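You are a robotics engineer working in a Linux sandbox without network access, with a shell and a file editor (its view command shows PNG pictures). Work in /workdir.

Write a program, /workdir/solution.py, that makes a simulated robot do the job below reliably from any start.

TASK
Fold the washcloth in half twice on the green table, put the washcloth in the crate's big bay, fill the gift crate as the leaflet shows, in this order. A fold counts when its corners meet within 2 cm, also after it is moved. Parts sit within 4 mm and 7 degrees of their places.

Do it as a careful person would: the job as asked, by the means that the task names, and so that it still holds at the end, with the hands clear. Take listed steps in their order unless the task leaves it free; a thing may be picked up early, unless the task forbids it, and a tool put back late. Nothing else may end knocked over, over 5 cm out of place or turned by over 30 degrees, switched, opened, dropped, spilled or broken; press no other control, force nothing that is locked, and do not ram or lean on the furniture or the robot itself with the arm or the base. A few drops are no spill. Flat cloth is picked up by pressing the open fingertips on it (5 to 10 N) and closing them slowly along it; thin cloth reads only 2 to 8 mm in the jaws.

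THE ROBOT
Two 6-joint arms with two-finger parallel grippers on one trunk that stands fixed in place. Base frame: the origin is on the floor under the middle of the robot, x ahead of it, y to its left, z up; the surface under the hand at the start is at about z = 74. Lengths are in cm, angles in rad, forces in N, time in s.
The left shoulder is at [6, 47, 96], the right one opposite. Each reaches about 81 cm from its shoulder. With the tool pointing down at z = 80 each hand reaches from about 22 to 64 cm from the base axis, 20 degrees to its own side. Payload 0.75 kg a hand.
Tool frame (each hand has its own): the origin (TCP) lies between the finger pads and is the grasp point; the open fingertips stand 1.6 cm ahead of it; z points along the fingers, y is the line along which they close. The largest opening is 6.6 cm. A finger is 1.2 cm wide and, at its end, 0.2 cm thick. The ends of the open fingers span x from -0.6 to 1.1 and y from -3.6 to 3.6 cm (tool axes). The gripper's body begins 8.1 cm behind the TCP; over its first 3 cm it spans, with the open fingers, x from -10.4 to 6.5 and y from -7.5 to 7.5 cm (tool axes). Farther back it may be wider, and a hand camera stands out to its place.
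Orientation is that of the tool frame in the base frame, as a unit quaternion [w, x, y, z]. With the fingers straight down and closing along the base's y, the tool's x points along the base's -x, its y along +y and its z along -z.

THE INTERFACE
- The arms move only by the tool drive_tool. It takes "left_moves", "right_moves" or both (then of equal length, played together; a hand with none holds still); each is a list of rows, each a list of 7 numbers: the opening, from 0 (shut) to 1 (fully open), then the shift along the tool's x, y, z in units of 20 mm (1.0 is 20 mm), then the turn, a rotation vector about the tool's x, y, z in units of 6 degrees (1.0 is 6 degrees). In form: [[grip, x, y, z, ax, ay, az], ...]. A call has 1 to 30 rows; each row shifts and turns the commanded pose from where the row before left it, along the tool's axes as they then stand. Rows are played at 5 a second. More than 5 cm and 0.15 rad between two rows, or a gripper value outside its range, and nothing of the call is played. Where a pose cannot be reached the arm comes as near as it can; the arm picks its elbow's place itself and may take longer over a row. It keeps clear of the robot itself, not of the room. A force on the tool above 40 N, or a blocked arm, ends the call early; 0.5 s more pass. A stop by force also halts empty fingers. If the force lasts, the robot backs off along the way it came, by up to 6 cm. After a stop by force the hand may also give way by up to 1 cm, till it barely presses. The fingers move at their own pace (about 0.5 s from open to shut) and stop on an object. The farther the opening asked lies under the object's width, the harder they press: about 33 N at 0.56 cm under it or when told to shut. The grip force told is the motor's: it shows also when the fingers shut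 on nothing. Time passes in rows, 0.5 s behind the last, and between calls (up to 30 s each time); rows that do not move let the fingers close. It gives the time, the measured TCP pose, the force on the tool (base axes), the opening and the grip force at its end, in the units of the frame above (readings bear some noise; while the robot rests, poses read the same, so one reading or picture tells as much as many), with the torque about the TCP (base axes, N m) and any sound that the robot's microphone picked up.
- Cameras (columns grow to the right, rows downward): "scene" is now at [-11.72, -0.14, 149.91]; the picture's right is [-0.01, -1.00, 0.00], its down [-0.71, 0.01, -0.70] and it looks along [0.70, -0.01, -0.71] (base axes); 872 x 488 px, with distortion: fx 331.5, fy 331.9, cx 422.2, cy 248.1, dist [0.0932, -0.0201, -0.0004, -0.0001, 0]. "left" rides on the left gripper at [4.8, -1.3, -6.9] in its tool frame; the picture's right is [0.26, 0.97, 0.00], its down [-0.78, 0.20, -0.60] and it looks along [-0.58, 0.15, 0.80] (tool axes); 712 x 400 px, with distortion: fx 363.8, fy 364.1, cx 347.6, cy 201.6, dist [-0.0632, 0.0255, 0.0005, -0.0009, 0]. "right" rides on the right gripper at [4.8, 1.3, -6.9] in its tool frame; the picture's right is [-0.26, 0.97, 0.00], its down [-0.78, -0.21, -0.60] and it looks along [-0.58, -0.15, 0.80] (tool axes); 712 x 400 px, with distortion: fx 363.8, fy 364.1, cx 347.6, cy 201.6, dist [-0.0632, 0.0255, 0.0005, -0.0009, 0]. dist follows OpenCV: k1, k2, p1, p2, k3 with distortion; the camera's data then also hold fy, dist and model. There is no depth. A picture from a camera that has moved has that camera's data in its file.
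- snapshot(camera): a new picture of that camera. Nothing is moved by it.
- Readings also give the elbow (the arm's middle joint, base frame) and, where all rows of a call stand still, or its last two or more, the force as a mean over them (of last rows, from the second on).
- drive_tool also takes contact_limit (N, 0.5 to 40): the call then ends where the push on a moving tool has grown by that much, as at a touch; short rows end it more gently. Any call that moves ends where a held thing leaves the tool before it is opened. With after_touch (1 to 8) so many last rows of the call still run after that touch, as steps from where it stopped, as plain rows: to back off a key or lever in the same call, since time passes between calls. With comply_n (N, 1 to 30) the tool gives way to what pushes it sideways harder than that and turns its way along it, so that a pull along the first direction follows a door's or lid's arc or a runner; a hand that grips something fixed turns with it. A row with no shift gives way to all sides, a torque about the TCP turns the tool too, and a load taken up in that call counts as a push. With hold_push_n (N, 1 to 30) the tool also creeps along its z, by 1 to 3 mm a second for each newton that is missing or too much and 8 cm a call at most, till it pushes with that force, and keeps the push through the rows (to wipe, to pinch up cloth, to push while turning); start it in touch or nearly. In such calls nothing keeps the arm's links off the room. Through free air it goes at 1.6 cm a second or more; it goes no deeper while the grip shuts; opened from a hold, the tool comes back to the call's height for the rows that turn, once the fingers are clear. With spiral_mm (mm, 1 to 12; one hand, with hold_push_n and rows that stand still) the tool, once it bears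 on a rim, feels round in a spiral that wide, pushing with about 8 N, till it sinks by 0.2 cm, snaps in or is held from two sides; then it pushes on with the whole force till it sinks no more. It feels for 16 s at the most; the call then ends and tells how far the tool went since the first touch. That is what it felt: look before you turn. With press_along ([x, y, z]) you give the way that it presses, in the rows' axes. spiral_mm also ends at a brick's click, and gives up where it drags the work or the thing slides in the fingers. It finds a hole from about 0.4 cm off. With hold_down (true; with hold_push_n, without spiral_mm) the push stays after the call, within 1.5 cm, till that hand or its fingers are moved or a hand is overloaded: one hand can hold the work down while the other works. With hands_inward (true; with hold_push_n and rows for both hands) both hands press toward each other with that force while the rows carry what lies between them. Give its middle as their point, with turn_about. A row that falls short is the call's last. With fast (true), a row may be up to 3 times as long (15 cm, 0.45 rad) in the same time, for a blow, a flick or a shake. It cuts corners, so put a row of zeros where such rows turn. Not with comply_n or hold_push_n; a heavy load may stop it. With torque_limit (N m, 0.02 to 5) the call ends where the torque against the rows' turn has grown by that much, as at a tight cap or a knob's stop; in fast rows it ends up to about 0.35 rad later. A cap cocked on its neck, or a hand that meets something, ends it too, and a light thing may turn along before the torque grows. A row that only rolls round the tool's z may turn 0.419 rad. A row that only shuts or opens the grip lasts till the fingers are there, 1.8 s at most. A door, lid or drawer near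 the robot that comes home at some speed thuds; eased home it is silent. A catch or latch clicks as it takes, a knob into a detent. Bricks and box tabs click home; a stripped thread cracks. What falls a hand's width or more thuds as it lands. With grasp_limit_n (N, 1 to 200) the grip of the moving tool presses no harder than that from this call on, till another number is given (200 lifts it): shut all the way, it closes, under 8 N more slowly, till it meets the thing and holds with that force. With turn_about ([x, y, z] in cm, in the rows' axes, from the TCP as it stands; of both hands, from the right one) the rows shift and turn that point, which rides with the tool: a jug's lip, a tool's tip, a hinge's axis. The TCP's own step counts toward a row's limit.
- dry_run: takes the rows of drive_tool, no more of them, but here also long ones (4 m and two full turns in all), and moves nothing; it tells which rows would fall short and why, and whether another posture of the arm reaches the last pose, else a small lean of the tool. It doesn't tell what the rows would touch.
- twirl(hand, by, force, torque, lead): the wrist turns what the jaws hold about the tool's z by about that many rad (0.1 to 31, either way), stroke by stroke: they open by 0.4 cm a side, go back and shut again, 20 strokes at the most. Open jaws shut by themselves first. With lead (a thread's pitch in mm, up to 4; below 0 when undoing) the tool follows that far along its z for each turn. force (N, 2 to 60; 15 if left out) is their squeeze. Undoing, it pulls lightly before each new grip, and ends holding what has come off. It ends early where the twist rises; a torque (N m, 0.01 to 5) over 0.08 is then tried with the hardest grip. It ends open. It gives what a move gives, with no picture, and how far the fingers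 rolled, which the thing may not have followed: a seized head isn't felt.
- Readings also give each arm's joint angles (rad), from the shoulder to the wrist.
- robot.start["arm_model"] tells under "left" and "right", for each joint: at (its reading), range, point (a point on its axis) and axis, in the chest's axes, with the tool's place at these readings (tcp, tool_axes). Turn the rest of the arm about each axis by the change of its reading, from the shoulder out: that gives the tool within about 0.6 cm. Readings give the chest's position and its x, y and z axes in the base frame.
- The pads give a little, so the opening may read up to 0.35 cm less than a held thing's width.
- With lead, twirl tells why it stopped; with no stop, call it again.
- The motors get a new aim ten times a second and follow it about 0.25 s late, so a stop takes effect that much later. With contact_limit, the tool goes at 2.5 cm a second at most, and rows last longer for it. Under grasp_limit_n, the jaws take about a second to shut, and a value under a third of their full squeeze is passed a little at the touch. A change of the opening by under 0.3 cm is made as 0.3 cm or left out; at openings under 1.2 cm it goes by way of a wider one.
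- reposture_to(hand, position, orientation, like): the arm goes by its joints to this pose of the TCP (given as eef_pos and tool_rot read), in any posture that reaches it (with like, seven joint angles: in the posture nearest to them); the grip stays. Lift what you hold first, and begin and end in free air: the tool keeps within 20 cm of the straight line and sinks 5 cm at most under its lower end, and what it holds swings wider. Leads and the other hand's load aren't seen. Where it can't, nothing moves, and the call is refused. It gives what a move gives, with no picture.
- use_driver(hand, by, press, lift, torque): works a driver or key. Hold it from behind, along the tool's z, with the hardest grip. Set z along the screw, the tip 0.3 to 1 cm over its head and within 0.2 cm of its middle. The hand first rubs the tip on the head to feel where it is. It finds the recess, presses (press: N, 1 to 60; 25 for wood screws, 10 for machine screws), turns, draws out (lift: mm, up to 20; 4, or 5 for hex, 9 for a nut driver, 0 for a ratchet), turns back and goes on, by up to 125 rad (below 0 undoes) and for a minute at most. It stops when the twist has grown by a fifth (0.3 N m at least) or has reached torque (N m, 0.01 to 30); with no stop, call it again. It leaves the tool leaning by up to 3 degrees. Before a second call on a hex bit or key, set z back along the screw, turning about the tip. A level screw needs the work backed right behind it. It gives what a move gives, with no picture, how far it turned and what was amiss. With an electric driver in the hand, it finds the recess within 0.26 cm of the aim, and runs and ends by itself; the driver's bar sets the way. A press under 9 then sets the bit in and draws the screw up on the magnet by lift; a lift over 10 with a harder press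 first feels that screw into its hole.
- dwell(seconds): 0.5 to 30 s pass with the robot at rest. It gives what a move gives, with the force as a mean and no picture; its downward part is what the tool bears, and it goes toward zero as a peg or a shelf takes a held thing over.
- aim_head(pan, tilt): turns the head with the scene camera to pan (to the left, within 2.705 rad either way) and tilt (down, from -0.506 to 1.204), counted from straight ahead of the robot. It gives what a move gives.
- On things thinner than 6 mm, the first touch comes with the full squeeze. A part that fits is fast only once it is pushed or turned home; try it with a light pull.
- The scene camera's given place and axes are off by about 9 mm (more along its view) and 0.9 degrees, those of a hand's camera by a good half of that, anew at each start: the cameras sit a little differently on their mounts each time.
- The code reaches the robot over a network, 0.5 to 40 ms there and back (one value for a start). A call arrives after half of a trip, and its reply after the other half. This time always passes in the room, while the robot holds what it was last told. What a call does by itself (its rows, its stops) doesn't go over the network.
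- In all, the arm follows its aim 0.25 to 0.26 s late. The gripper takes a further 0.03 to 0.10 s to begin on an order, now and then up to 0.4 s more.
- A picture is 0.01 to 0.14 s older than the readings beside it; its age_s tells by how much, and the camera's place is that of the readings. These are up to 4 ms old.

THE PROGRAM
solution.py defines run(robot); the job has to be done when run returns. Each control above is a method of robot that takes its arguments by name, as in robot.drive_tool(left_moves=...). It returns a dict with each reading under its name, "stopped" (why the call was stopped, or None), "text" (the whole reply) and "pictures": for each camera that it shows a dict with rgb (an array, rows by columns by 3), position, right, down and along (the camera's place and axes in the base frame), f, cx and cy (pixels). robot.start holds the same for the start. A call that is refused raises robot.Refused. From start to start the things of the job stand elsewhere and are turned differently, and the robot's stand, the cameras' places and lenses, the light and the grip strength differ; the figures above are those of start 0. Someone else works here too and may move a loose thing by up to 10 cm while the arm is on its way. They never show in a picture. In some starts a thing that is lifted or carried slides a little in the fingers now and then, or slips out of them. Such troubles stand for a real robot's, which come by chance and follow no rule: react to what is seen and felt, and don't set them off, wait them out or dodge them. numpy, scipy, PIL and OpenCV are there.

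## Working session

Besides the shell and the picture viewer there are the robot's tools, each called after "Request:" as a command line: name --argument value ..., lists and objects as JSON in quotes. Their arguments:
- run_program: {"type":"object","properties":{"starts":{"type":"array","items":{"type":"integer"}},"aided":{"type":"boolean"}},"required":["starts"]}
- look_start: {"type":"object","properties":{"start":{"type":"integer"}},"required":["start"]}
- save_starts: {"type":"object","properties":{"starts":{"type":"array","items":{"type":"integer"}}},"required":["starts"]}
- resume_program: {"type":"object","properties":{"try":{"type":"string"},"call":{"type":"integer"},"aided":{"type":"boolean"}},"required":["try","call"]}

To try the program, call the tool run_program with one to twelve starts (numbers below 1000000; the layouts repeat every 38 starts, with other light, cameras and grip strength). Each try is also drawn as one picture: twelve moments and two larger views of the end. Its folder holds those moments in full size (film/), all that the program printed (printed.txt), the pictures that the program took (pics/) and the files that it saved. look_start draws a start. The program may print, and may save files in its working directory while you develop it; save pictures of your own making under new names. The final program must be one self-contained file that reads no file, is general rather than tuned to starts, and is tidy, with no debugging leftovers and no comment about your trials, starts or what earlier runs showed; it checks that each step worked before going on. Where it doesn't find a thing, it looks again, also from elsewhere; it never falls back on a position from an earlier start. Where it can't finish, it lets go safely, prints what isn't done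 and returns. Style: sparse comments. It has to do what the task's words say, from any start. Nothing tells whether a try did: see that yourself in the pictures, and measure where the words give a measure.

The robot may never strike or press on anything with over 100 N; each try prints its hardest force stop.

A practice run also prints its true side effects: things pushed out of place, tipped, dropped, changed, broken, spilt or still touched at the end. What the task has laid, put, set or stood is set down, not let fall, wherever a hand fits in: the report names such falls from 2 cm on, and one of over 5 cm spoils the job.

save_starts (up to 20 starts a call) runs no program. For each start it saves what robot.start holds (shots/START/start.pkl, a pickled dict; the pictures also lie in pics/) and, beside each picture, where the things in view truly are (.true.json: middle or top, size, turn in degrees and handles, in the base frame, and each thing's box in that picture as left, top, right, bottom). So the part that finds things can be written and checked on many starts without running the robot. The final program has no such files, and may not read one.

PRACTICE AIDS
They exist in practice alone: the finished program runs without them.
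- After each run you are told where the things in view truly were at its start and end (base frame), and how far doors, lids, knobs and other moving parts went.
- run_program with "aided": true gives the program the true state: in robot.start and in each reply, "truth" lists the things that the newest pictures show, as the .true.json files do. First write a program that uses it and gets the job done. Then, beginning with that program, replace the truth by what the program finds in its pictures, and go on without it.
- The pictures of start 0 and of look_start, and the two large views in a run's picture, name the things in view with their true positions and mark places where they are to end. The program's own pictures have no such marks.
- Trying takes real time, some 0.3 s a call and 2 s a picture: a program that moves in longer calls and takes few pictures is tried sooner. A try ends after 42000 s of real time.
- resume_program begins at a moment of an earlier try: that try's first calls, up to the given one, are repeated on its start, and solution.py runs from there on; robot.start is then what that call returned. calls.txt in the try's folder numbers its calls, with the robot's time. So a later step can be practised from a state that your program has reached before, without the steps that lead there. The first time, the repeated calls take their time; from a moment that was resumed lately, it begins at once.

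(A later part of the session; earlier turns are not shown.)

```bash
cd /workdir && cat src/d_world.py; cat build.sh res.sh kit.py full.py lab2.py m43.py m35.py m46.py
```

```text
from src.c_robot import *


# Where things are

def boxes_at(T, boxes):
    """Boxes that were moved and turned by quarters."""
    corners = [apply(T, np.reshape(box[:6], (3, 2)).T.astype(float)) for box in boxes]
    return [(*np.c_[P.min(0), P.max(0)].ravel(), box[6]) for P, box in zip(corners, boxes)]


CRATE = [(-10.2, 10.2, -17.1, 17.1, 0, 0.6, "wood"), (-9.6, 9.6, -3.7, -3.1, 0.6, 5.2, "wood"),
         (-10.2, -9.6, -17.1, 17.1, 0, 5.2, "wood"), (9.6, 10.2, -17.1, 17.1, 0, 5.2, "wood"),
         (-9.6, 9.6, -17.1, -16.5, 0, 5.2, "wood"), (-9.6, 9.6, 16.5, 17.1, 0, 5.2, "wood")]
RACK = [(-10.4, 10.4, -5.6, 5.6, 0, 1.4, "rack")]
PLATES = {
    "long": [(-9.5, 9.5, -0.15, 0.15, 0, 2.1, "purple")]
    + [(a, b, -0.15, 0.15, 2.1, 4.2, "purple") for a, b in ((-9.5, -3.45), (-3.05, 3.05), (3.45, 9.5))],
    "short": [(-6.3, 6.3, -0.15, 0.15, 2.2, 4.2, "purple")]
    + [(a, b, -0.15, 0.15, 0, 2.2, "purple") for a, b in ((-6.3, -0.18), (0.18, 6.3))],
    "card": [(-2.5, 2.5, -0.1, 0.1, 0, 5.6, "card")]}
SLOTS = (("long", pose((0, 4.5, 0.4))), ("short", pose((-3.2, 0, 0.4))), ("short", pose((-3.2, -4.5, 0.4))),
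         ("card", pose((7.25, -2.2, 0.4))))


def rack_shape(slots):
    return Shape(RACK + [box for kind, T in slots for box in boxes_at(T, PLATES[kind])])


JARS = {paint: Shape(tubes=[(2.5, 0, 7.05, paint), (1.28, 7.05, 9.76, paint)], step=0.3)
        for paint in ("orange", "blue")}
JARS |= {paint: Shape(tubes=[(2.6, 0, top, paint)], step=0.3)
         for paint, top in (("pink", 7.4), ("green", 7.4), ("white", 6.4), ("black", 6.4))}
LEAFLET = Shape([(0, 1, -21, 21, 0, 28.2, "card")], step=5)
PLAY = np.radians((0.06, 0.1, 0.1, 0.3, 0.3, 0.3))
PARTS = {"scene": slice(0, 6), "crate": slice(6, 9), "rack": slice(9, 12), "left": slice(12, 30),
         "right": slice(30, 48), "held": slice(48, 54)}


def on_plane(view, camera, uv, z):
    d = view.rays(uv) @ camera[:3, :3].T
    return camera[:3, 3] + d * ((z - camera[2, 3]) / np.minimum(d[..., 2:], -0.05))


def blobs(mask, least=30):
    """Outlines of a mask's patches, the largest first."""
    found = cv2.findContours(mask.astype(np.uint8), cv2.RETR_EXTERNAL, cv2.CHAIN_APPROX_NONE)[0]
    found = sorted(found, key=cv2.contourArea, reverse=True)
    return [c[:, 0].astype(float) for c in found if cv2.contourArea(c) > least]


def rectangle(P):
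    """Middle, length, width and the long side's angle of the smallest rectangle round points."""
    middle, (a, b), angle = cv2.minAreaRect(P[:, :2].astype(np.float32))
    return vec(*middle), max(a, b), min(a, b), np.radians(angle + 90 * (b > a))


def locate_jar(view, camera, paint, spots):
    """The spot on which a jar's colour best fills its outline without spilling over, and the score."""
    tubes = JARS[paint].tubes
    spots = spots[view.shows(camera, spots + Z * (tubes[-1][2] - 0.3), paint) > 0.5]
    if not len(spots):
        return None, 0.0
    ahead = unit((spots - camera[:3, 3]) * (1, 1, 0))
    frames = np.stack([ahead, np.cross(Z, ahead), np.broadcast_to(Z, ahead.shape)], 1)
    turn = np.linspace(0, 2 * np.pi, 8, endpoint=False)
    inside = [(0.75 * r * np.cos(a), 0.75 * r * np.sin(a), z) for r, _, top, _ in tubes for a in turn
              for z in (top - 0.1, top - 1.2)]
    r, _, top, _ = tubes[-1]
    outside = [((r + 0.9) * np.cos(a), (r + 0.9) * np.sin(a), top + 0.2) for a in np.linspace(-1, 1, 5)]
    outside += [(0, s * (tubes[0][0] + 0.8), tubes[0][2] - d) for s in (-1, 1) for d in (0, 1, 2)]
    foot = [(0, s * 1.6, z) for s in (-1, 0, 1) for z in (0.8, 2, 3.2)]
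    def share(P, *paints):
        return view.shows(camera, spots[:, None] + np.array(P) @ frames, *paints).mean(1)

    score = share(inside, paint) - share(outside, paint) - 0.5 * share(foot, "table") + 0.2 * share(outside, "table")
    return spots[score.argmax()], score.max()


def table_spots(x0, x1, y0, y1, step):
    return np.stack(np.meshgrid(np.arange(x0, x1, step), np.arange(y0, y1, step), [TABLE]), -1).reshape(-1, 3)


class World:
    """A Kalman filter over the crate, the rack, a held thing and the errors of the scene camera and both arms."""

    def __init__(self, body):
        self.body = body
        arm = np.r_[0.4, 0.4, 0.4, np.radians((0.45, 0.45, 0.45, 0.8, 1, 1, 1.5, 1.5, 2.5)), PLAY]
        self.x = np.zeros(54)
        self.cov = np.diag(np.r_[0.6, 0.6, 1.0, [0.01] * 3, np.zeros(6), arm, arm, np.zeros(6)] ** 2)
        for arm in body.arms:
            arm.error = self.x[PARTS[arm.name]]
        self.shapes = {"crate": Shape(CRATE), "rack": rack_shape(SLOTS)}
        self.found, self.jars, self.packed, self.leaflet = set(), {}, {}, None
        self.front = self.right_end = self.left_end = self.holder = self.grip = None
        self.tones = {}

    def look(self, arm=None):
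        name = arm.name if arm else "scene"
        view = View(self.body.robot.snapshot(camera=name)["pictures"][name])
        view.arm = arm
        for other in self.body.arms:
            if other is arm:
                arm.mask_fingers(view)
            else:
                other.mask_arm(view, self.camera(view))
        tone, share = view.table_tone()
        if share > self.tones.get(name, (0, -1))[1]:
            self.tones[name] = tone, share
        view.sort_colours(self.tones[name][0])
        return view

    def hold(self, arm, shape, grip, doubt):
        """From now on a shape rides with a hand, at about the pose grip in its frame; with no hand it stands there."""
        self.drop()
        self.holder, self.grip, self.shapes["held"] = arm, grip, shape
        self.reset("held", 0, doubt)
        if arm:
            arm.load = apply(grip, shape.hull[::1 + len(shape.hull) // 120])

    def drop(self):
        if self.holder:
            self.holder.load = np.zeros((0, 3))
        self.holder = self.grip = None

    def in_hand(self, x=None):
        return self.grip @ twist((self.x if x is None else x)[PARTS["held"]])

    def solids(self, *without):
        """Everything known to stand on the table, as shapes and their poses."""
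        things = {name: (self.shapes[name], self.place(name)) for name in self.found}
        things |= {paint: (JARS[paint], pose(p)) for paint, p in self.jars.items()}
        things |= {paint: (JARS[paint], self.place("crate") @ pose(p)) for paint, p in self.packed.items()}
        if self.leaflet is not None:
            things["leaflet"] = LEAFLET, self.leaflet
        return [thing for name, thing in things.items() if name not in without]

    def clearance(self, P, radius=0.0, without=(), floor=True):
        """How near points come to things; up to 3 cm is told."""
        radius = np.broadcast_to(radius, len(P))
        least = min(3.0, (P[:, 2] - radius).min() - TABLE) if floor else 3.0
        for shape, T in self.solids(*without):
            Q = apply(inv(T), P)
            near = np.linalg.norm(Q - shape.middle, axis=1) - radius < shape.radius + least
            if near.any():
                least = min(least, (shape.distance(Q[near]) - radius[near]).min())
        return least

    def place(self, name, x=None):
        x = self.x if x is None else x
        if name == "held":
            return (self.holder.tool(error=x[PARTS[self.holder.name]]) if self.holder else pose()) @ self.in_hand(x)
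        x, y, yaw = x[PARTS[name]]
        return pose((x, y, TABLE), rexp(Z * yaw))

    def camera(self, view, x=None):
        x = self.x if x is None else x
        if view.arm:
            return view.arm.tool(error=x[PARTS[view.arm.name]]) @ view.arm.mount
        return view.told @ twist(x[PARTS["scene"]])

    def reset(self, name, value, doubt):
        part = PARTS[name]
        self.x[part] = value
        self.cov[part], self.cov[:, part] = 0, 0
        self.cov[part, part] = np.diag(vec(*doubt) ** 2)

    def age(self):
        """The play in a joint is forgotten as the joint moves."""
        for arm in self.body.arms:
            i = np.arange(len(self.x))[PARTS[arm.name]][12:]
            keep = np.exp(-arm.travel / 0.12 - arm.travel.max() / 1.0)
            self.x[i] *= keep
            self.cov[i] *= keep[:, None]
            self.cov[:, i] *= keep
            self.cov[i, i] += (1 - keep ** 2) * PLAY ** 2
            arm.travel = np.zeros(6)

    def relation(self, view, name):
        """A thing's pose in the camera as a function of the state, its slopes, and the doubt about it."""
        def seen(x):
            return inv(self.camera(view, x)) @ self.place(name, x)

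        H = slopes(lambda d: seen(self.x + d), len(self.x))
        J = slopes(lambda d: twist(d) @ seen(self.x), 6)
        noise = J @ np.diag(vec(0.03, 0.03, 0.06, 0.001, 0.001, 0.001) ** 2) @ J.T
        for _, _, top, _ in self.shapes[name].tubes[:1]:
            tilts = 0.03 * np.array([(0, top, 0, 1, 0, 0), (-top, 0, 0, 0, 1, 0)])
            noise += tilts.T @ tilts
        return seen, H, H @ self.cov @ H.T + noise

    def around(self, name):
        """All that may hide a thing or show behind it."""
        held = [(self.shapes["held"], self.place("held"))] if self.grip is not None and name != "held" else []
        return self.solids(name) + held

    def match(self, view, name):
        """A thing's pose in a picture, the information on it, the share of its edges found, and the surprise."""
        self.age()
        seen, _, cov = self.relation(view, name)
        reach = 14 if name == "held" and view.arm else 8
        M, info, share = match_shape(view, self.shapes[name], self.place(name), seen(self.x), cov,
                                     self.around(name), reach)
        miss = untwist(inv(seen(self.x)) @ M)
        return M, info, share, miss @ np.linalg.solve(cov, miss)

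    def loosen(self, name, times):
        """Allows for a thing having been pushed, or having slid in the fingers."""
        if name != "held":
            spread = np.diag((1.5, 1.5, 0.08))
        elif self.holder:
            spread = slopes(lambda d: twist(d) @ self.in_hand(), 6) * (0.6, 0.02, 0.6, 0.004, 0.1, 0.004)
        else:
            spread = np.diag((1.0, 1.0, 0, 0, 0, 0))
        self.cov[PARTS[name], PARTS[name]] += times ** 2 * spread @ spread.T

    def observe(self, view, name, least=0.55):
        """Takes in what a picture shows of the crate, the rack or the held thing. Tells whether it was found."""
        M, info, share, surprise = self.match(view, name)
        limit = 12 if view.arm or name == "held" else 4
        stages = ((0.3, 0.75), (1, 0.65))
        if name == "held":
            stages = ((1, 0.75), (3, least))[:2 if self.holder else bool(self.shapes[name].tubes)]
        for times, enough in stages:
            if share >= enough and surprise <= limit:
                break
            cov = self.cov.copy()
            self.loosen(name, times)
            wide = self.match(view, name)
            self.body.note("wide", times, share, surprise, wide[2:])
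            if wide[2] > max(0.68 if name == "held" else least, share + (0.15 if surprise <= limit else -0.03)):
                M, info, share, surprise = wide
            else:
                self.cov = cov
        self.body.note("observe", name, view.arm and view.arm.name, share, surprise, untwist(inv(self.relation(view, name)[0](self.x)) @ M))
        if share < least:
            return False
        start = self.x.copy()
        for _ in range(3):
            seen, H, cov = self.relation(view, name)
            gain = self.cov @ H.T @ np.linalg.inv(cov)
            self.x[:] = start + gain @ (untwist(inv(seen(self.x)) @ M) + H @ (self.x - start))
        self.cov -= gain @ (cov - np.linalg.inv(info + np.linalg.inv(cov))) @ gain.T
        self.cov = (self.cov + self.cov.T) / 2
        return True

    def find(self, view, name):
        """Finds the crate or the rack anywhere in a picture."""
        paints, height, size, turn = {"crate": (("wood",), 3.0, (35, 24), np.pi / 2),
                                      "rack": (("wood", "purple"), 1.5, (22, 14), 0)}[name]
        mask = cv2.morphologyEx(view.mask(*paints).astype(np.uint8), cv2.MORPH_CLOSE, np.ones((3, 3)))
        mask = cv2.morphologyEx(mask, cv2.MORPH_OPEN, np.ones((5, 5)))
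        before, tries = (self.x.copy(), self.cov.copy()), []
        for outline in blobs(mask, 300)[:4]:
            middle, length, width, yaw = rectangle(on_plane(view, self.camera(view), outline, TABLE + height))
            for half in (0, np.pi) if np.abs(vec(length, width) / size - 1).max() < 0.35 else ():
                value = (*middle, (yaw + turn + half + np.pi) % (2 * np.pi) - np.pi)
                self.reset(name, value, (1.5, 1.5, 0.08))
                tries.append((self.match(view, name)[2], value))
        if tries:
            self.reset(name, max(tries)[1], (1.5, 1.5, 0.08))
            if self.observe(view, name):
                self.found.add(name)
                return True
        self.x[:], self.cov = before
        return False

    def track(self, view, name):
        """Looks for the crate or the rack where it stood, and then anywhere."""
        return name in self.found and self.observe(view, name, 0.7) or self.find(view, name)

    def find_table(self, view):
        """The green table's near edge and its ends."""
        spots = table_spots(15, 100, -95, 75, 0.5).reshape(340, 170, 3)
        green = view.shows(self.camera(view), spots, "table", "cloth") > 0.5
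        self.front = spots[0, np.argmax(green[130:230].mean(0) > 0.5), 0]
        self.right_end = spots[np.argmax(green[:, 30:].mean(1) > 0.4), 0, 1]
        self.left_end = spots[-1 - np.argmax(green[::-1, 30:].mean(1) > 0.4), 0, 1]

    def find_leaflet(self, view):
        """The leaflet is a tent whose white front rises from the table."""
        camera, best = self.camera(view), 0.6
        across = np.linspace(-20, 20, 9)
        probes = (([(0.25, y, 0.7) for y in across], "white", 0.2), ([(-0.9, y, 0) for y in across], "table", 0.25),
                  ([(0.36 * z, y, z) for y in across for z in (4, 10, 20)], "white", 0.35),
                  ([(0.36 * z, y, z) for y in (-21.8, 21.8) for z in (2, 5)], "table", 0.2))
        spots = table_spots(45, 95, -35, 40, 0.7)
        spots = spots[view.shows(camera, spots + 2 * Z + 0.7 * X, "table") < 0.5]
        for yaw in range(-30, 31, 2) if len(spots) else ():
            score = sum(weight * view.shows(camera, spots[:, None] + np.array(P) @ rz(yaw).T, paint).mean(1)
                        for P, paint, weight in probes)
            if score.max() > best:
                best, self.leaflet = score.max(), pose(spots[score.argmax()], rz(yaw) @ ry(20))

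    def find_jar(self, view, paint):
        """Looks for a jar where it stood and then all over the green table, and takes note of where it stands."""
        camera, known = self.camera(view), self.jars.get(paint)
        areas = [table_spots(self.front, 100, self.right_end, 30, 0.5)]
        if known is not None:
            areas.insert(0, table_spots(known[0] - 2, known[0] + 2, known[1] - 2, known[1] + 2, 0.4))
        for spots in areas:
            for shape, T in self.solids(*JARS):
                spots = spots[shape.distance(apply(inv(T), spots + 0.3 * Z)) > 1.5]
            if self.leaflet is not None:
                Q = apply(inv(self.leaflet), spots)
                spots = spots[(Q[:, 0] < 0) | (np.abs(Q[:, 1]) > 22)]
            spot, score = locate_jar(view, camera, paint, spots)
            self.body.note("jar", paint, spot, score)
            if score > 0.45:
                T, cov = pose(spot), np.diag(vec(0.5, 0.5, 0.1, 1e-3, 1e-3, 1e-3) ** 2)
                M, _, share = match_shape(view, JARS[paint], T, inv(camera) @ T, cov, self.solids(paint))
                self.body.note("fit", (camera @ M)[:3, 3], share)
                if share > 0.72:
                    self.jars[paint] = vec(*(camera @ M)[:2, 3], TABLE)
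                    return True
        return False
#!/bin/bash
# build.sh [extra files...]: concatenates src/*.py (and dev mains) into solution.py; without extras the dev hooks are stripped
python3 - "$@" <<'PY'
import sys,glob,re
parts=[]
for f in sorted(glob.glob('src/[a-z]_*.py'))+sys.argv[1:]:
    t=''.join(l for l in open(f) if not l.startswith('from src.'))
    parts.append(t.strip('\n'))
s='\n\n\n'.join(parts)+'\n'
if len(sys.argv)==1:
    s=s.replace('''    def note(self, *words):
        pass

''','')
    s=''.join(l for l in s.splitlines(True) if not re.match(r'\s*(self\.)?body\.note\(',l))
    assert 'note(' not in s and 'truth' not in s
open('solution.py','w').write(s)
PY
python3 -m py_compile solution.py && wc -l solution.py
#!/bin/bash
# res.sh RUN tag : embeds a checkpoint in tmp/res.py
python3 - $1 $2 <<'PY'
import sys,glob,base64,re
d=sorted(glob.glob('runs/'+sys.argv[1]+'*'))[0]
n=re.findall(r'CHECKPOINT '+sys.argv[2]+r' call (\d+)',open(d+'/log.txt').read())[-1]
b=base64.b64encode(open(f'{d}/cp_{sys.argv[2]}.pkl','rb').read()).decode()
open('tmp/res.py','w').write(f'''BLOB = "{b}"
def resumed(robot, cls):
    import base64
    job = cls.__new__(cls); keep = robot.start
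    if 'left_joint angles' not in keep: robot.start = robot.dwell(seconds=0.5)
    job.__init__(robot); restore(job, base64.b64decode(BLOB), {n} + robot.n)
    return job
''')
print('resume',d,'call',n)
PY
KIND={'long':'long divider','short':'short divider','card':'gift card'}
def truth_of(job):
    """held thing relative to the crate: truth minus estimate"""
    tr=job.body.robot.truth; w=job.world
    if not tr or w.grip is None: return ''
    if job.fresh: w.look()
    S=w.shapes['held']; P=inv(w.place('crate'))@w.place('held'); e=apply(P,S.middle)
    b=tr["crate's big bay"][0]; R=rz(b['yaw']+90); c=np.array(b['top'])-R@(0,6.7,.6)
    t=min((t for n in (*KIND.values(),*NAMES) for t in tr.get(n,[])),key=lambda t:np.linalg.norm(t['centre']-c-e))
    return 'true',(t['centre']-c)@R,'est',e,'yaw',t['yaw'],round(float(np.degrees(np.arctan2(P[1,0],P[0,0]))),1),'tilt',t.get('tilt'),round(float(np.degrees(np.arccos(min(1,P[2,2])))),1),'crate',c[:2]
NAMES=('bath oil bottle','bath foam bottle','bath salt jar','body scrub jar','body butter jar','clay mask jar')
Setup.truth=truth_of; Setup.fresh=True
Setup.fresh=False
def tc(job,tag):
    t=job.body.robot.truth.get('washcloth',[{}])[0]; C=np.array(t.get('own_corners',np.zeros((4,3))))
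    D=C[:,None]-C; note('CORNERS',tag,C.ravel(),'xy',np.linalg.norm(D[...,:2],axis=2)[np.triu_indices(4,1)],'3d',np.linalg.norm(D,axis=2).max())
def traced(job):
    for name in ('fold_first','fold_second','stow'):
        def wrap(f,name=name):
            def g(*a,**k):
                tc(job,'before '+name); checkpoint(job,'pre_'+name); f(*a,**k)
            return g
        setattr(job,name,wrap(getattr(job,name)))
def do_steps(job,first=0,skip=(),last=99):
    traced(job)
    for k,(name,step,*a) in enumerate(job.steps()):
        if k<first or k in skip or k>last: continue
        try: step(*a)
        except (Trouble,job.body.robot.Refused) as e:
            note('TROUBLE',name,e); print('TROUBLE',name,e); checkpoint(job,f'trouble{k}'); job.let_go()
            if k in (0,2,3,4): return
        if k==1: tc(job,'end')
        note('DONE',name,job.body.robot.last['time']); checkpoint(job,f's{k}')
def rel(job,tag,T=None,look=True):
    if look: job.world.look()
    t=job.body.robot.truth.get('washcloth',[{}])[0]; C=np.array(t.get('own_corners',np.zeros((4,3))))
    C=apply(inv(job.world.place('crate') if T is None else T),C); D=C[:,None]-C
    C=C[np.argsort(C[:,2])] if tag.startswith('!') else C
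    note('REL',tag,C[0],'top',C[1]-C[0],'3rd',C[2]-C[0],'2nd',C[3]-C[0],'xy',np.linalg.norm(D[...,:2],axis=2).max(),'3d',np.linalg.norm(D,axis=2).max(),'w',job.right.width)
    return C
def fold2(self,outline,pts,dx=0.4):
    arm = self.right
    T, Q = squared(outline)
    row = Q[:, 0].max() - 6.7
    (right, _), (_, left), middle = ends(Q, row), ends(Q, row - 3, 2.5), np.mean(ends(Q, row + 4))
    pinch, lean, drawn = self.second_plan(T, row, right, middle)
    if self.pinch({arm: pinch}, outline, 5.4, 0.9, 7, 0.53) and not self.sweep({arm: fold_way(drawn, row, right, middle, lean)[:1]}):
        T = T @ followed(Q, apply(inv(T), self.outline(outline[0, 2] - TABLE, bare=True)))
        stop = 2 * middle - right - 4.65
        note('frame',row,right,middle,left,stop); rel(self,'start',T,False)
        for dy,h,roll,look in pts:
            self.sweep({arm:[edge_pose(T,row+dx,stop+dy,h,roll,lean)]})
            if look:
                Q = apply(inv(T), self.outline(1.2, bare=True))
                crease, end = ends(Q[Q[:, 1] < middle + 4], row + 0.5, 2)[0], ends(Q, row - 3, 2.5)[1]
                note('crease',(dy,h),crease-middle,end-left,'net',crease-middle-end+left); rel(self,'at',T,False)
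    self.release(arm, 5.0, 1); rel(self,'released',T)
    self.park(); Q=apply(inv(T),self.outline(1.2,bare=True)); rel(self,'parked',T,False)
    note('crease after',ends(Q,row+.5,2),ends(Q,row-3,2.5),ends(Q,row+4,1.5))
def stow2(self, outline, pts, side=-0.6, wide=6.4):
    arm, world = self.right, self.world
    T, Q = squared(outline); crate=world.place('crate'); lean=5
    pinch = crease_pinch(T, 0, ends(Q, 0)[0], lean)
    rel(self,'before',None,False)
    if not self.pinch({arm: pinch}, outline, 6.5, 1.6, 7, 0.7): return note('missed')
    rel(self,'pinched')
    for x,y,h,roll in pts:
        self.sweep({arm:[edge_pose(crate,x,y,h,roll,lean)]}); rel(self,f'y{y} h{h}')
    self.release(arm, wide, side); rel(self,'released')
def square(self, ys, x=2.5, h=0.9, lean=-15):
    arm, crate = self.right, self.world.place('crate')
    P=lambda y,h,l=lean: crate@tip_pose(vec(x,y,h),facing(90,l))
    arm.opening=5.5
    self.travel({arm:P(ys[0]+1,7.5)}); self.body.settle({arm:P(ys[0]+1,7.5)},.2)
    self.sweep({arm:[P(ys[0],4),P(ys[0],h)]},.8); rel(self,'down')
    for y in ys[1:]:
        self.sweep({arm:[P(y,h)]},.4); rel(self,f'push {y}')
    self.sweep({arm:[P(ys[-1]-1,h+.3),P(ys[-1]-1,8)]},1); rel(self,'up')
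    self.park(); rel(self,'end')
def stow3(self, outline, opening=6.5, bunch=1.6, heights=(.6,.8), rolls=(8,12), push=7, end_roll=8, ys=(6.4,)):
    arm, world = self.right, self.world
    T, Q = squared(outline); crate=world.place('crate'); lean=5
    pinch = edge_pinch(T, 0, ends(Q, 0)[0], lean, opening, bunch, heights, rolls)
    rel(self,'before',None,False)
    if not self.pinch({arm: pinch}, outline, opening, bunch, push, 0.7): return note('missed')
    rel(self,'pinched')
    P=lambda y,h,roll:edge_pose(crate,1.4,y,h,roll,lean)
    self.sweep({arm:[P(22,7.3,10),P(14.1,7.3,5),P(11,5.6,5)]})
    note('lag',ends(apply(inv(crate), self.outline(5.2)), 7, 3)[1]); rel(self,'rim',None,False)
    self.sweep({arm:[P(8.5,4.3,5)]},1.0)
    for y in ys: self.sweep({arm:[P(y,1.9,end_roll)]},1.0); rel(self,f'y{y}')
    self.release(arm, 6.4, -1); rel(self,'released')
def stow4(self, pts, x=1.0, pinch_rolls=(12,28)):
    arm, world = self.right, self.world
    outline=self.outline(1.3); T, Q = squared(outline); crate=world.place('crate'); lean=5
    pinch = edge_pinch(T, 0, ends(Q, 0)[0], lean, 6.5, 1.6, (.6,.4), pinch_rolls)
    rel(self,'before',None,False)
    if not self.pinch({arm: pinch}, outline, 6.5, 1.6, 7, 0.7): return note('missed')
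    rel(self,'pinched')
    for y,h,roll in pts:
        U=edge_pose(crate,x,y,h,roll,lean); note('fits',self.fits(arm,[U],1.5),arm.joints(U))
        self.sweep({arm:[U]},1.2); rel(self,f'y{y} h{h} r{roll}')
    self.release(arm, 6.4, -1); rel(self,'released')
@guarded
def run(robot):
    job=resumed(robot,Job); Setup.fresh=False
    do_steps(job,first=3,last=4)
def order4(job):
    C0=np.array(job.body.robot.truth['washcloth'][0]['own_corners'])[:,:2]; d=C0-C0.mean(0)
    return [np.argmax(d@k) for k in ((-1,1),(1,1),(1,-1),(-1,-1))]
@guarded
def run(robot):
    job=Job(robot); rl=job.release; lo=job.lay_over; ol=job.outline; o=order4(job)
    def release(arm,w,s):
        if w>6: rel(job,'held')
        rl(arm,w,s)
    def lay_over(T,row,middle):
        def outline(*a,**k):
            P=ol(*a,**k); Q=apply(inv(T),P); C=apply(inv(T),np.array(robot.truth['washcloth'][0]['own_corners'])[o])
            note('LO tip',apply(inv(T),apply(job.right.tool(),1.6*Z)),'crease',ends(Q[Q[:, 1] < middle + 4], row - 1, 4)[0] - middle,'left',ends(Q, row - 3, 2.5)[1],'true',C[:2,1],C[2],C[3])
            return P
        job.outline=outline; lo(T,row,middle); outline(1.2,bare=True); job.outline=ol
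    job.release=release; job.lay_over=lay_over
    do_steps(job,last=1); rel(job,'end',None,False)
def cloth(robot):
    t=robot.snapshot(camera='scene')['truth']; t=t['things'] if isinstance(t,dict) else t
    return [np.array(x['own_corners']) for x in t if x['name']=='washcloth'][0]
def run(robot):
    np.set_printoptions(precision=2,suppress=True)
    job=Job(robot); C=cloth(robot); print(C)
    tips=np.array([apply(a.tool(),1.6*Z) for a in job.arms]); print('tips',tips,[a.width for a in job.arms])
    O=job.outline(0.3,bare=True); d=unit(C[2]+C[3]-C[0]-C[1]); T=pose((*C.mean(0)[:2],TABLE),rexp(Z*np.arctan2(d[1],d[0])))
    print('true',apply(inv(T),C),apply(inv(T),tips)); Q=apply(inv(T),O)
    print('off',off_middle(Q,apply(inv(T),tips)))
    for y in np.arange(-13.,14,2):
        x=Q[np.abs(Q[:,1]-y)<.5,0]; print(y,np.round(np.median(x[x<-4]),2) if (x<-4).any() else None,np.round(np.median(x[x>4]),2) if (x>4).any() else None)
```

```bash
cd /workdir && cat t48.py && python3 t48.py 97 2>&1 | cut -c1-260 | tail -40
```

```text
import glob,re,numpy as np,sys
np.set_printoptions(precision=1,suppress=True,linewidth=200)
for f in sorted(glob.glob('runs/*/log.txt')):
    if f[5:8]<(sys.argv[1] if len(sys.argv)>1 else '0'): continue
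    t=open(f).read(); g=lambda k:[np.array(m.split(),float).reshape(4,3) for m in re.findall(r'CORNERS '+k+r' \[([^\]]*)\]',t)]
    if not g('before fold_first') or not g('before fold_second'): continue
    C0=g('before fold_first')[0][:,:2]; d=C0-C0.mean(0); o=[np.argmax(d@k) for k in ((-1,1),(-1,1*1),(1,-1),(1,1))]
    o=[np.argmax(d@k) for k in ((-1,1),(1,1),(1,-1),(-1,-1))]
    C=g('before fold_second')[-1][o,:2]; y=(C[0]+C[1]-C[2]-C[3]); y/=np.linalg.norm(y); R=np.array([(y[1],-y[0]),y])
    mx=lambda C:round(float(np.linalg.norm(C[:,None,:2]-C[:,:2],axis=2).max()),2)
    s=f[5:18]+' strip '+str(R@(C[1]-C[0]))+str(R@(C[2]-C[3]))
    for k in ('before stow','end'):
        if g(k): C=g(k)[-1][o]; s+=f' |{k[-4:]} '+' '.join(str((R if k!='end' else np.eye(2))@(c-C[0])[:2]) for c in C[1:])+f' {mx(C)}'
    print(s,' off',re.findall(r'off middle \[([^\]]*)\]',t))
```

```bash
cd /workdir && grep -h "^.\{0,12\}stands" runs/09[45]_*/log.txt runs/102_*/log.txt | cut -c1-150 | awk '{print $3,$4,$5}' | sort -k3 -n | tail -12; grep -h "stands" runs/102_start66/log.txt | head -5; cat spy.py | head -60
```

```text
True 0.16 (true
True 0.16 (true
True 0.16 (true
True 0.16 (true
True 0.16 (true
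True 0.16 (true
True 0.17 (true
True 0.19 (true
True 0.20 (true
True 0.22 (true
True 0.22 (true
True 0.23 (true
120 stands True 0.13 (true [  0.  -10.1   2.7] est [ -0.01 -10.1    2.6 ] yaw 180.00 180.00 tilt 0 0.20 crate [ 38.3 -30. ])
150 stands True 0.02 (true [  3.2 -10.1   2.7] est [  3.22 -10.12   2.7 ] yaw -90.00 -90.00 tilt 0 0.00 crate [ 38.3 -30. ])
182 stands True 0.14 (true [ -3.3 -10.1   2.7] est [ -3.21 -10.09   2.82] yaw -90.00 -89.90 tilt 0 0.20 crate [ 38.3 -30. ])
369 stands True 0.08 (true [-10.29   5.82   4.  ] est [-10.23   6.03   4.  ] yaw -90.00 -90.10 tilt 0 0.20 crate [ 38.38 -29.9 ])
import pickle, time, traceback, os
np.set_printoptions(precision=2, suppress=True, linewidth=220)
LOG = open('log.txt', 'w'); TIMES = open('times.txt', 'w')
def fmt(w):
    if isinstance(w, (float, np.floating)): return f'{w:.2f}'
    if isinstance(w, np.ndarray): return np.array2string(w, precision=2).replace('\n', '')
    if isinstance(w, (list, tuple)): return '(' + ' '.join(map(fmt, w)) + ')'
    return str(w)
class Spy:
    def __init__(s, robot): s.r, s.start, s.Refused, s.n, s.last, s.truth = robot, robot.start, robot.Refused, 0, robot.start, {}; s.keep(robot.start)
    def keep(s, r):
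        t = r.get('truth')
        if t:
            new = {}
            for x in (t['things'] if isinstance(t, dict) else t): new.setdefault(x['name'], []).append(x)
            s.truth.update(new)
    def __getattr__(s, name):
        def f(**k):
            s.n += 1; t0 = time.time()
            try: r = getattr(s.r, name)(**k)
            except s.Refused as e:
                note('REFUSED', name, e); raise
            s.keep(r); TIMES.write(f"{s.n} {name} {r.get('time', 0):.1f} {time.time() - t0:.1f} {time.time() % 1e4:.0f}\n"); TIMES.flush()
            if 'time' in r: s.last = r
            if r.get('stopped'): note('STOPPED', name, r['stopped'])
            return r
        return f
SPY = [None]
def note(*w):
    LOG.write(f'{SPY[0].n:03d} ' + ' '.join(map(fmt, w)) + '\n'); LOG.flush()
Body.note = lambda self, *w: note(*w)
def checkpoint(job, tag):
    r = job.body.robot; job.body.robot = None
    pickle.dump(job.__dict__, open(f'cp_{tag}.pkl', 'wb')) if False else pickle.dump(dump(job), open(f'cp_{tag}.pkl', 'wb'))
    job.body.robot = r; note('CHECKPOINT', tag, 'call', r.n)
def dump(job):
    import copy
    plain = lambda o: {k: v for k, v in o.__dict__.items() if is_plain(v)}
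    return dict(job=plain(job), world=plain(job.world), body=plain(job.body), arms=[plain(a) for a in job.arms], holder=job.world.holder and job.world.holder.name, shapes={k:(v.boxes,v.tubes,v.step) for k,v in job.world.shapes.items()})
def is_plain(v):
    if isinstance(v, dict): return all(is_plain(k) and is_plain(x) for k, x in v.items())
    if isinstance(v, (list, tuple, set)): return all(map(is_plain, v))
    return v is None or isinstance(v, (np.ndarray, np.generic, str, int, float, bool))
def restore(job, path, call):
    d = pickle.loads(path); d['body'].pop('robot', None)
    if len(d['world']['x'])==48: d['world']['x']=np.r_[d['world']['x'],np.zeros(6)]; d['world']['cov']=np.pad(d['world']['cov'],(0,6)); d['world']['tones']=d['body'].pop('tones')
    for k,v in d.get('shapes',{}).items(): job.world.shapes[k]=Shape(*v)
    job.__dict__.update(d['job']); job.world.__dict__.update(d['world']); job.body.__dict__.update(d['body'])
    for a, x in zip(job.arms, d['arms']):
        a.__dict__.update(x); a.error = job.world.x[PARTS[a.name]]
    job.world.holder=getattr(job,d['holder']) if d.get('holder') else None
    job.body.robot.n = call
def guarded(f):
    def run(robot):
        SPY[0] = Spy(robot)
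        try: f(SPY[0])
        except Exception:
            LOG.write(traceback.format_exc()); LOG.flush(); print(traceback.format_exc()[-300:])
    return run
```

```bash
cd /workdir && python3 t48.py 094 2>&1 | cut -c1-200 | tail -45
```

```text
094_start77/l strip [1.  0.8][0.6 1. ] |stow [0.9 0.8] [1.3 0.2] [ 0.9 -0.9] 1.7 |end [1.  0.1] [ 1.3 -0.6] [ 1.4 -2. ] 2.44  off ['0.36 0.11']
094_start78/l strip [0.6 1.2][0.5 1.4] |stow [0.6 1.2] [0.5 1. ] [-0.5 -0.1] 1.7 |end [-0.4  0. ] [-0.4 -0.2] [-0.8 -1.2] 1.44  off ['0.09 0.36']
094_start79/l strip [0.8 1.3][0.5 1.4] |stow [0.8 1.3] [0.5 1.3] [-0.2  0.8] 1.53 |end [0.7 0.5] [ 0.6 -0.8] [ 0.4 -1.1] 1.63  off ['0.02 0.37']
094_start82/l strip [1.  0.9][0.7 1.5] |stow [0.9 1. ] [1.  0.5] [0.4 0.1] 1.35 |end [ 0.4 -0.3] [ 0.4 -1.3] [ 0.2 -1.6] 1.61  off ['-0.04  0.25']
094_start83/l strip [1.1 0.9][0.4 1.1] |stow [1.  0.9] [0.8 1. ] [ 0.6 -0.4] 1.41 |end [0.7 1.2] [0.6 1.3] [0.3 0. ] 1.43  off ['0.07 0.35']
094_start84/l strip [0.7 1.1][0.6 1.3] |stow [0.8 1.1] [0.8 0.8] [ 0.1 -0.3] 1.57 |end [0.9 0. ] [ 0.9 -0.1] [ 0.8 -1.1] 1.36  off ['0.19 0.38']
094_start88/l strip [0.8 1.2][0.6 1.5] |stow [0.8 1.3] [0.8 0.6] [-0.   0.5] 1.53 |end [0.5 0.6] [0.5 0.1] [ 0.  -0.2] 0.94  off ['0.04 0.01']
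094_start96/l strip [1.  1.1][0.8 1.3] |stow [1.  1.1] [0.9 0.9] [ 0.4 -0.1] 1.49 |end [0.8 0.1] [ 0.9 -0.1] [ 0.5 -0.8] 0.95  off ['0.06 0.2 ']
095_start100/ strip [0.7 1.1][0.7 1.3] |stow [0.6 1.2] [0.6 0.6] [ 0.  -0.4] 1.71 |end [0.5 0.1] [ 0.3 -0.3] [-0.4 -1.3] 1.66  off ['0.26 0.2 ']
095_start102/ strip [1.1 1. ][0.5 1.2] |stow [1.2 0.9] [0.9 1.1] [ 0.9 -0.5] 1.6 |end [0.8 0. ] [0.7 0. ] [ 0.2 -1.1] 1.25  off ['0.01 0.12']
095_start103/ strip [0.6 1.1][0.5 1.4] |stow [0.6 1.2] [1. 1.] [ 0.4 -0.2] 1.41 |end [0.2 0.1] [0.2 0.1] [ 0.1 -1. ] 1.1  off ['-0.    0.28']
095_start114/ strip [0.8 1.2][0.6 1.4] |stow [0.9 1.2] [0.5 0.4] [-0.3  0.1] 1.63 |end [0.7 0.1] [ 0.3 -0.5] [-0.6 -1.1] 1.77  off ['-0.03  0.12']
095_start118/ strip [1.  0.8][0.4 1.1] |stow [1.  0.8] [0.7 0.1] [ 0.6 -1.1] 1.94 |end [0.7 0. ] [ 0.4 -0.4] [ 0.4 -1.9] 1.94  off ['0.33 0.15']
095_start128/ strip [0.8 1. ][0.6 1.1] |stow [0.7 0.9] [0.3 0.6] [-0.2 -0.3] 1.5 |end [0.8 0.5] [1.  0.3] [ 1.  -1.1] 1.61  off ['0.14 0.06']
095_start85/l strip [1.1 1. ][0.4 1.2] |stow [1.  0.9] [0.3 1. ] [-0.3 -0.1] 1.64 |end [0.5 0. ] [ 0.3 -0.3] [-0.3 -0.9] 1.2  off ['0.28 0.12']
095_start86/l strip [2.7 1.3][0.4 1.2] |stow [0.7 0.1] [-0.3  1.7] [-0.6  0.2] 1.92 |end [ 0.7 -1.3] [-0.2  0. ] [-1.6 -0.8] 2.35  off ['0.26 0.36']
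095_start95/l strip [1.1 0.8][0.5 1. ] |stow [1.1 0.8] [ 1.  -0.1] [ 0.6 -1.1] 1.96 |end [0.9 0. ] [ 1.1 -0.5] [ 0.8 -1.7] 1.88  off ['0.31 0.33']
095_start98/l strip [0.8 0.9][0.5 1.1] |stow [0.8 0.9] [0.4 1.1] [-0.1 -0.1] 1.35 |end [0.6 0. ] [0.3 0. ] [ 0.  -1.1] 1.25  off ['0.31 0.11']
097_start100/ strip [0.7 1.1][0.3 1.3] |stow [0.7 1. ] [0.4 1.3] [0.1 0. ] 1.36 |end [0.4 0.2] [0.4 0.2] [ 0.3 -0.8] 1.0  off ['0.14 0.33']
097_start102/ strip [0.8 1.1][0.4 1.2] |stow [0.7 1. ] [0.8 0.8] [ 0.6 -0.3] 1.3 |end [ 0.9 -0.3] [ 1.  -0.2] [ 1.  -1.3] 1.64  off ['0.06 0.2 ']
097_start118/ strip [0.6 1.1][0.4 1.3] |stow [0.7 1.1] [0.3 1.3] [0.2 0. ] 1.33 |end [ 0.4 -0.3] [ 0.2 -0.1] [ 0.3 -1.4] 1.43  off ['0.14 0.14']
097_start75/l strip [0.8 1.2][0.6 1.5] |stow [0.8 1.1] [0.4 2.7] [-1.5  1.2] 2.73 |end [0.3 1.3] [0.  1.6] [-2.   0.6] 2.4  off ['0.01 0.21']
097_start77/l strip [0.7 1.1][0.5 1.3] |stow [0.7 1.1] [0.4 1.1] [0.1 0.3] 1.3 |end [0.7 1.2] [0.4 1.3] [0.2 0.1] 1.39  off ['0.08 0.12']
097_start85/l strip [0.9 1.1][0.6 1.3] |stow [0.9 1.1] [0.5 1.2] [-0.1  0.3] 1.42 |end [0.7 1.1] [0.6 1.1] [-0.3  0.1] 1.41  off ['0.09 0.11']
097_start95/l strip [0.6 1. ][0.3 1.2] |stow [0.6 1.1] [0.4 1.2] [0. 0.] 1.26 |end [0.3 0.2] [0.5 0.2] [ 0.5 -0.9] 1.12  off ['0.23 0.34']
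102_start66/l strip [0.6 1.1][0.3 1.3] |stow [0.6 1.1] [0.8 1.2] [ 0.6 -0.1] 1.44 |end [0.2 0. ] [0.2 0. ] [ 0.3 -0.9] 0.95  off ['-0.01  0.22']
102_start67/l strip [1.  0.8][0.5 1. ] |stow [1.1 0.9] [1.4 0.6] [ 1.  -0.2] 1.52 |end [ 0.8 -0.2] [ 1.1 -0.2] [ 0.7 -1.3] 1.48  off ['0.17 0.3 ']
102_start69/l strip [0.8 1.3][0.7 1.5] |stow [0.8 1.4] [0.7 0.6] [0.1 0.3] 1.61 |end [0.7 1.4] [0.7 0.4] [0.3 0.3] 1.57  off ['0.01 0.08']
102_start70/l strip [0.6 1. ][0.5 1.1] |stow [0.6 1.1] [0.2 1.2] [ 0.  -0.2] 1.43 |end [ 0.6 -0.3] [ 0.3 -0.1] [ 0.3 -1.4] 1.43  off ['0.07 0.37']
102_start72/l strip [0.7 1.1][0.5 1.4] |stow [0.7 1.2] [0.9 0.9] [0.1 0.1] 1.39 |end [0.2 0.1] [0.2 0.1] [-0.2 -0.7] 0.89  off ['0.01 0.23']
102_start73/l strip [0.8 1. ][0.8 1.1] |stow [0.8 1. ] [0.7 1.1] [-0.1  0. ] 1.36 |end [ 1.1 -0.4] [ 1.2 -0.3] [ 0.5 -1.3] 1.39  off ['0.07 0.34']
102_start74/l strip [0.9 1.2][0.8 1.2] |stow [0.9 1.1] [0.7 1.5] [-0.   0.5] 1.66 |end [0.4 0.9] [0.4 1.3] [-0.3  0.1] 1.39  off ['0.06 0.31']
104_start3687 strip [1.1 1.2][1.1 1.1] |stow [1.1 1.1] [0.5 2.2] [0.  0.7] 2.26 |end [0.8 0. ] [0.3 0. ] [-0.4 -0.8] 1.44  off ['-0.04  0.4 ']
```

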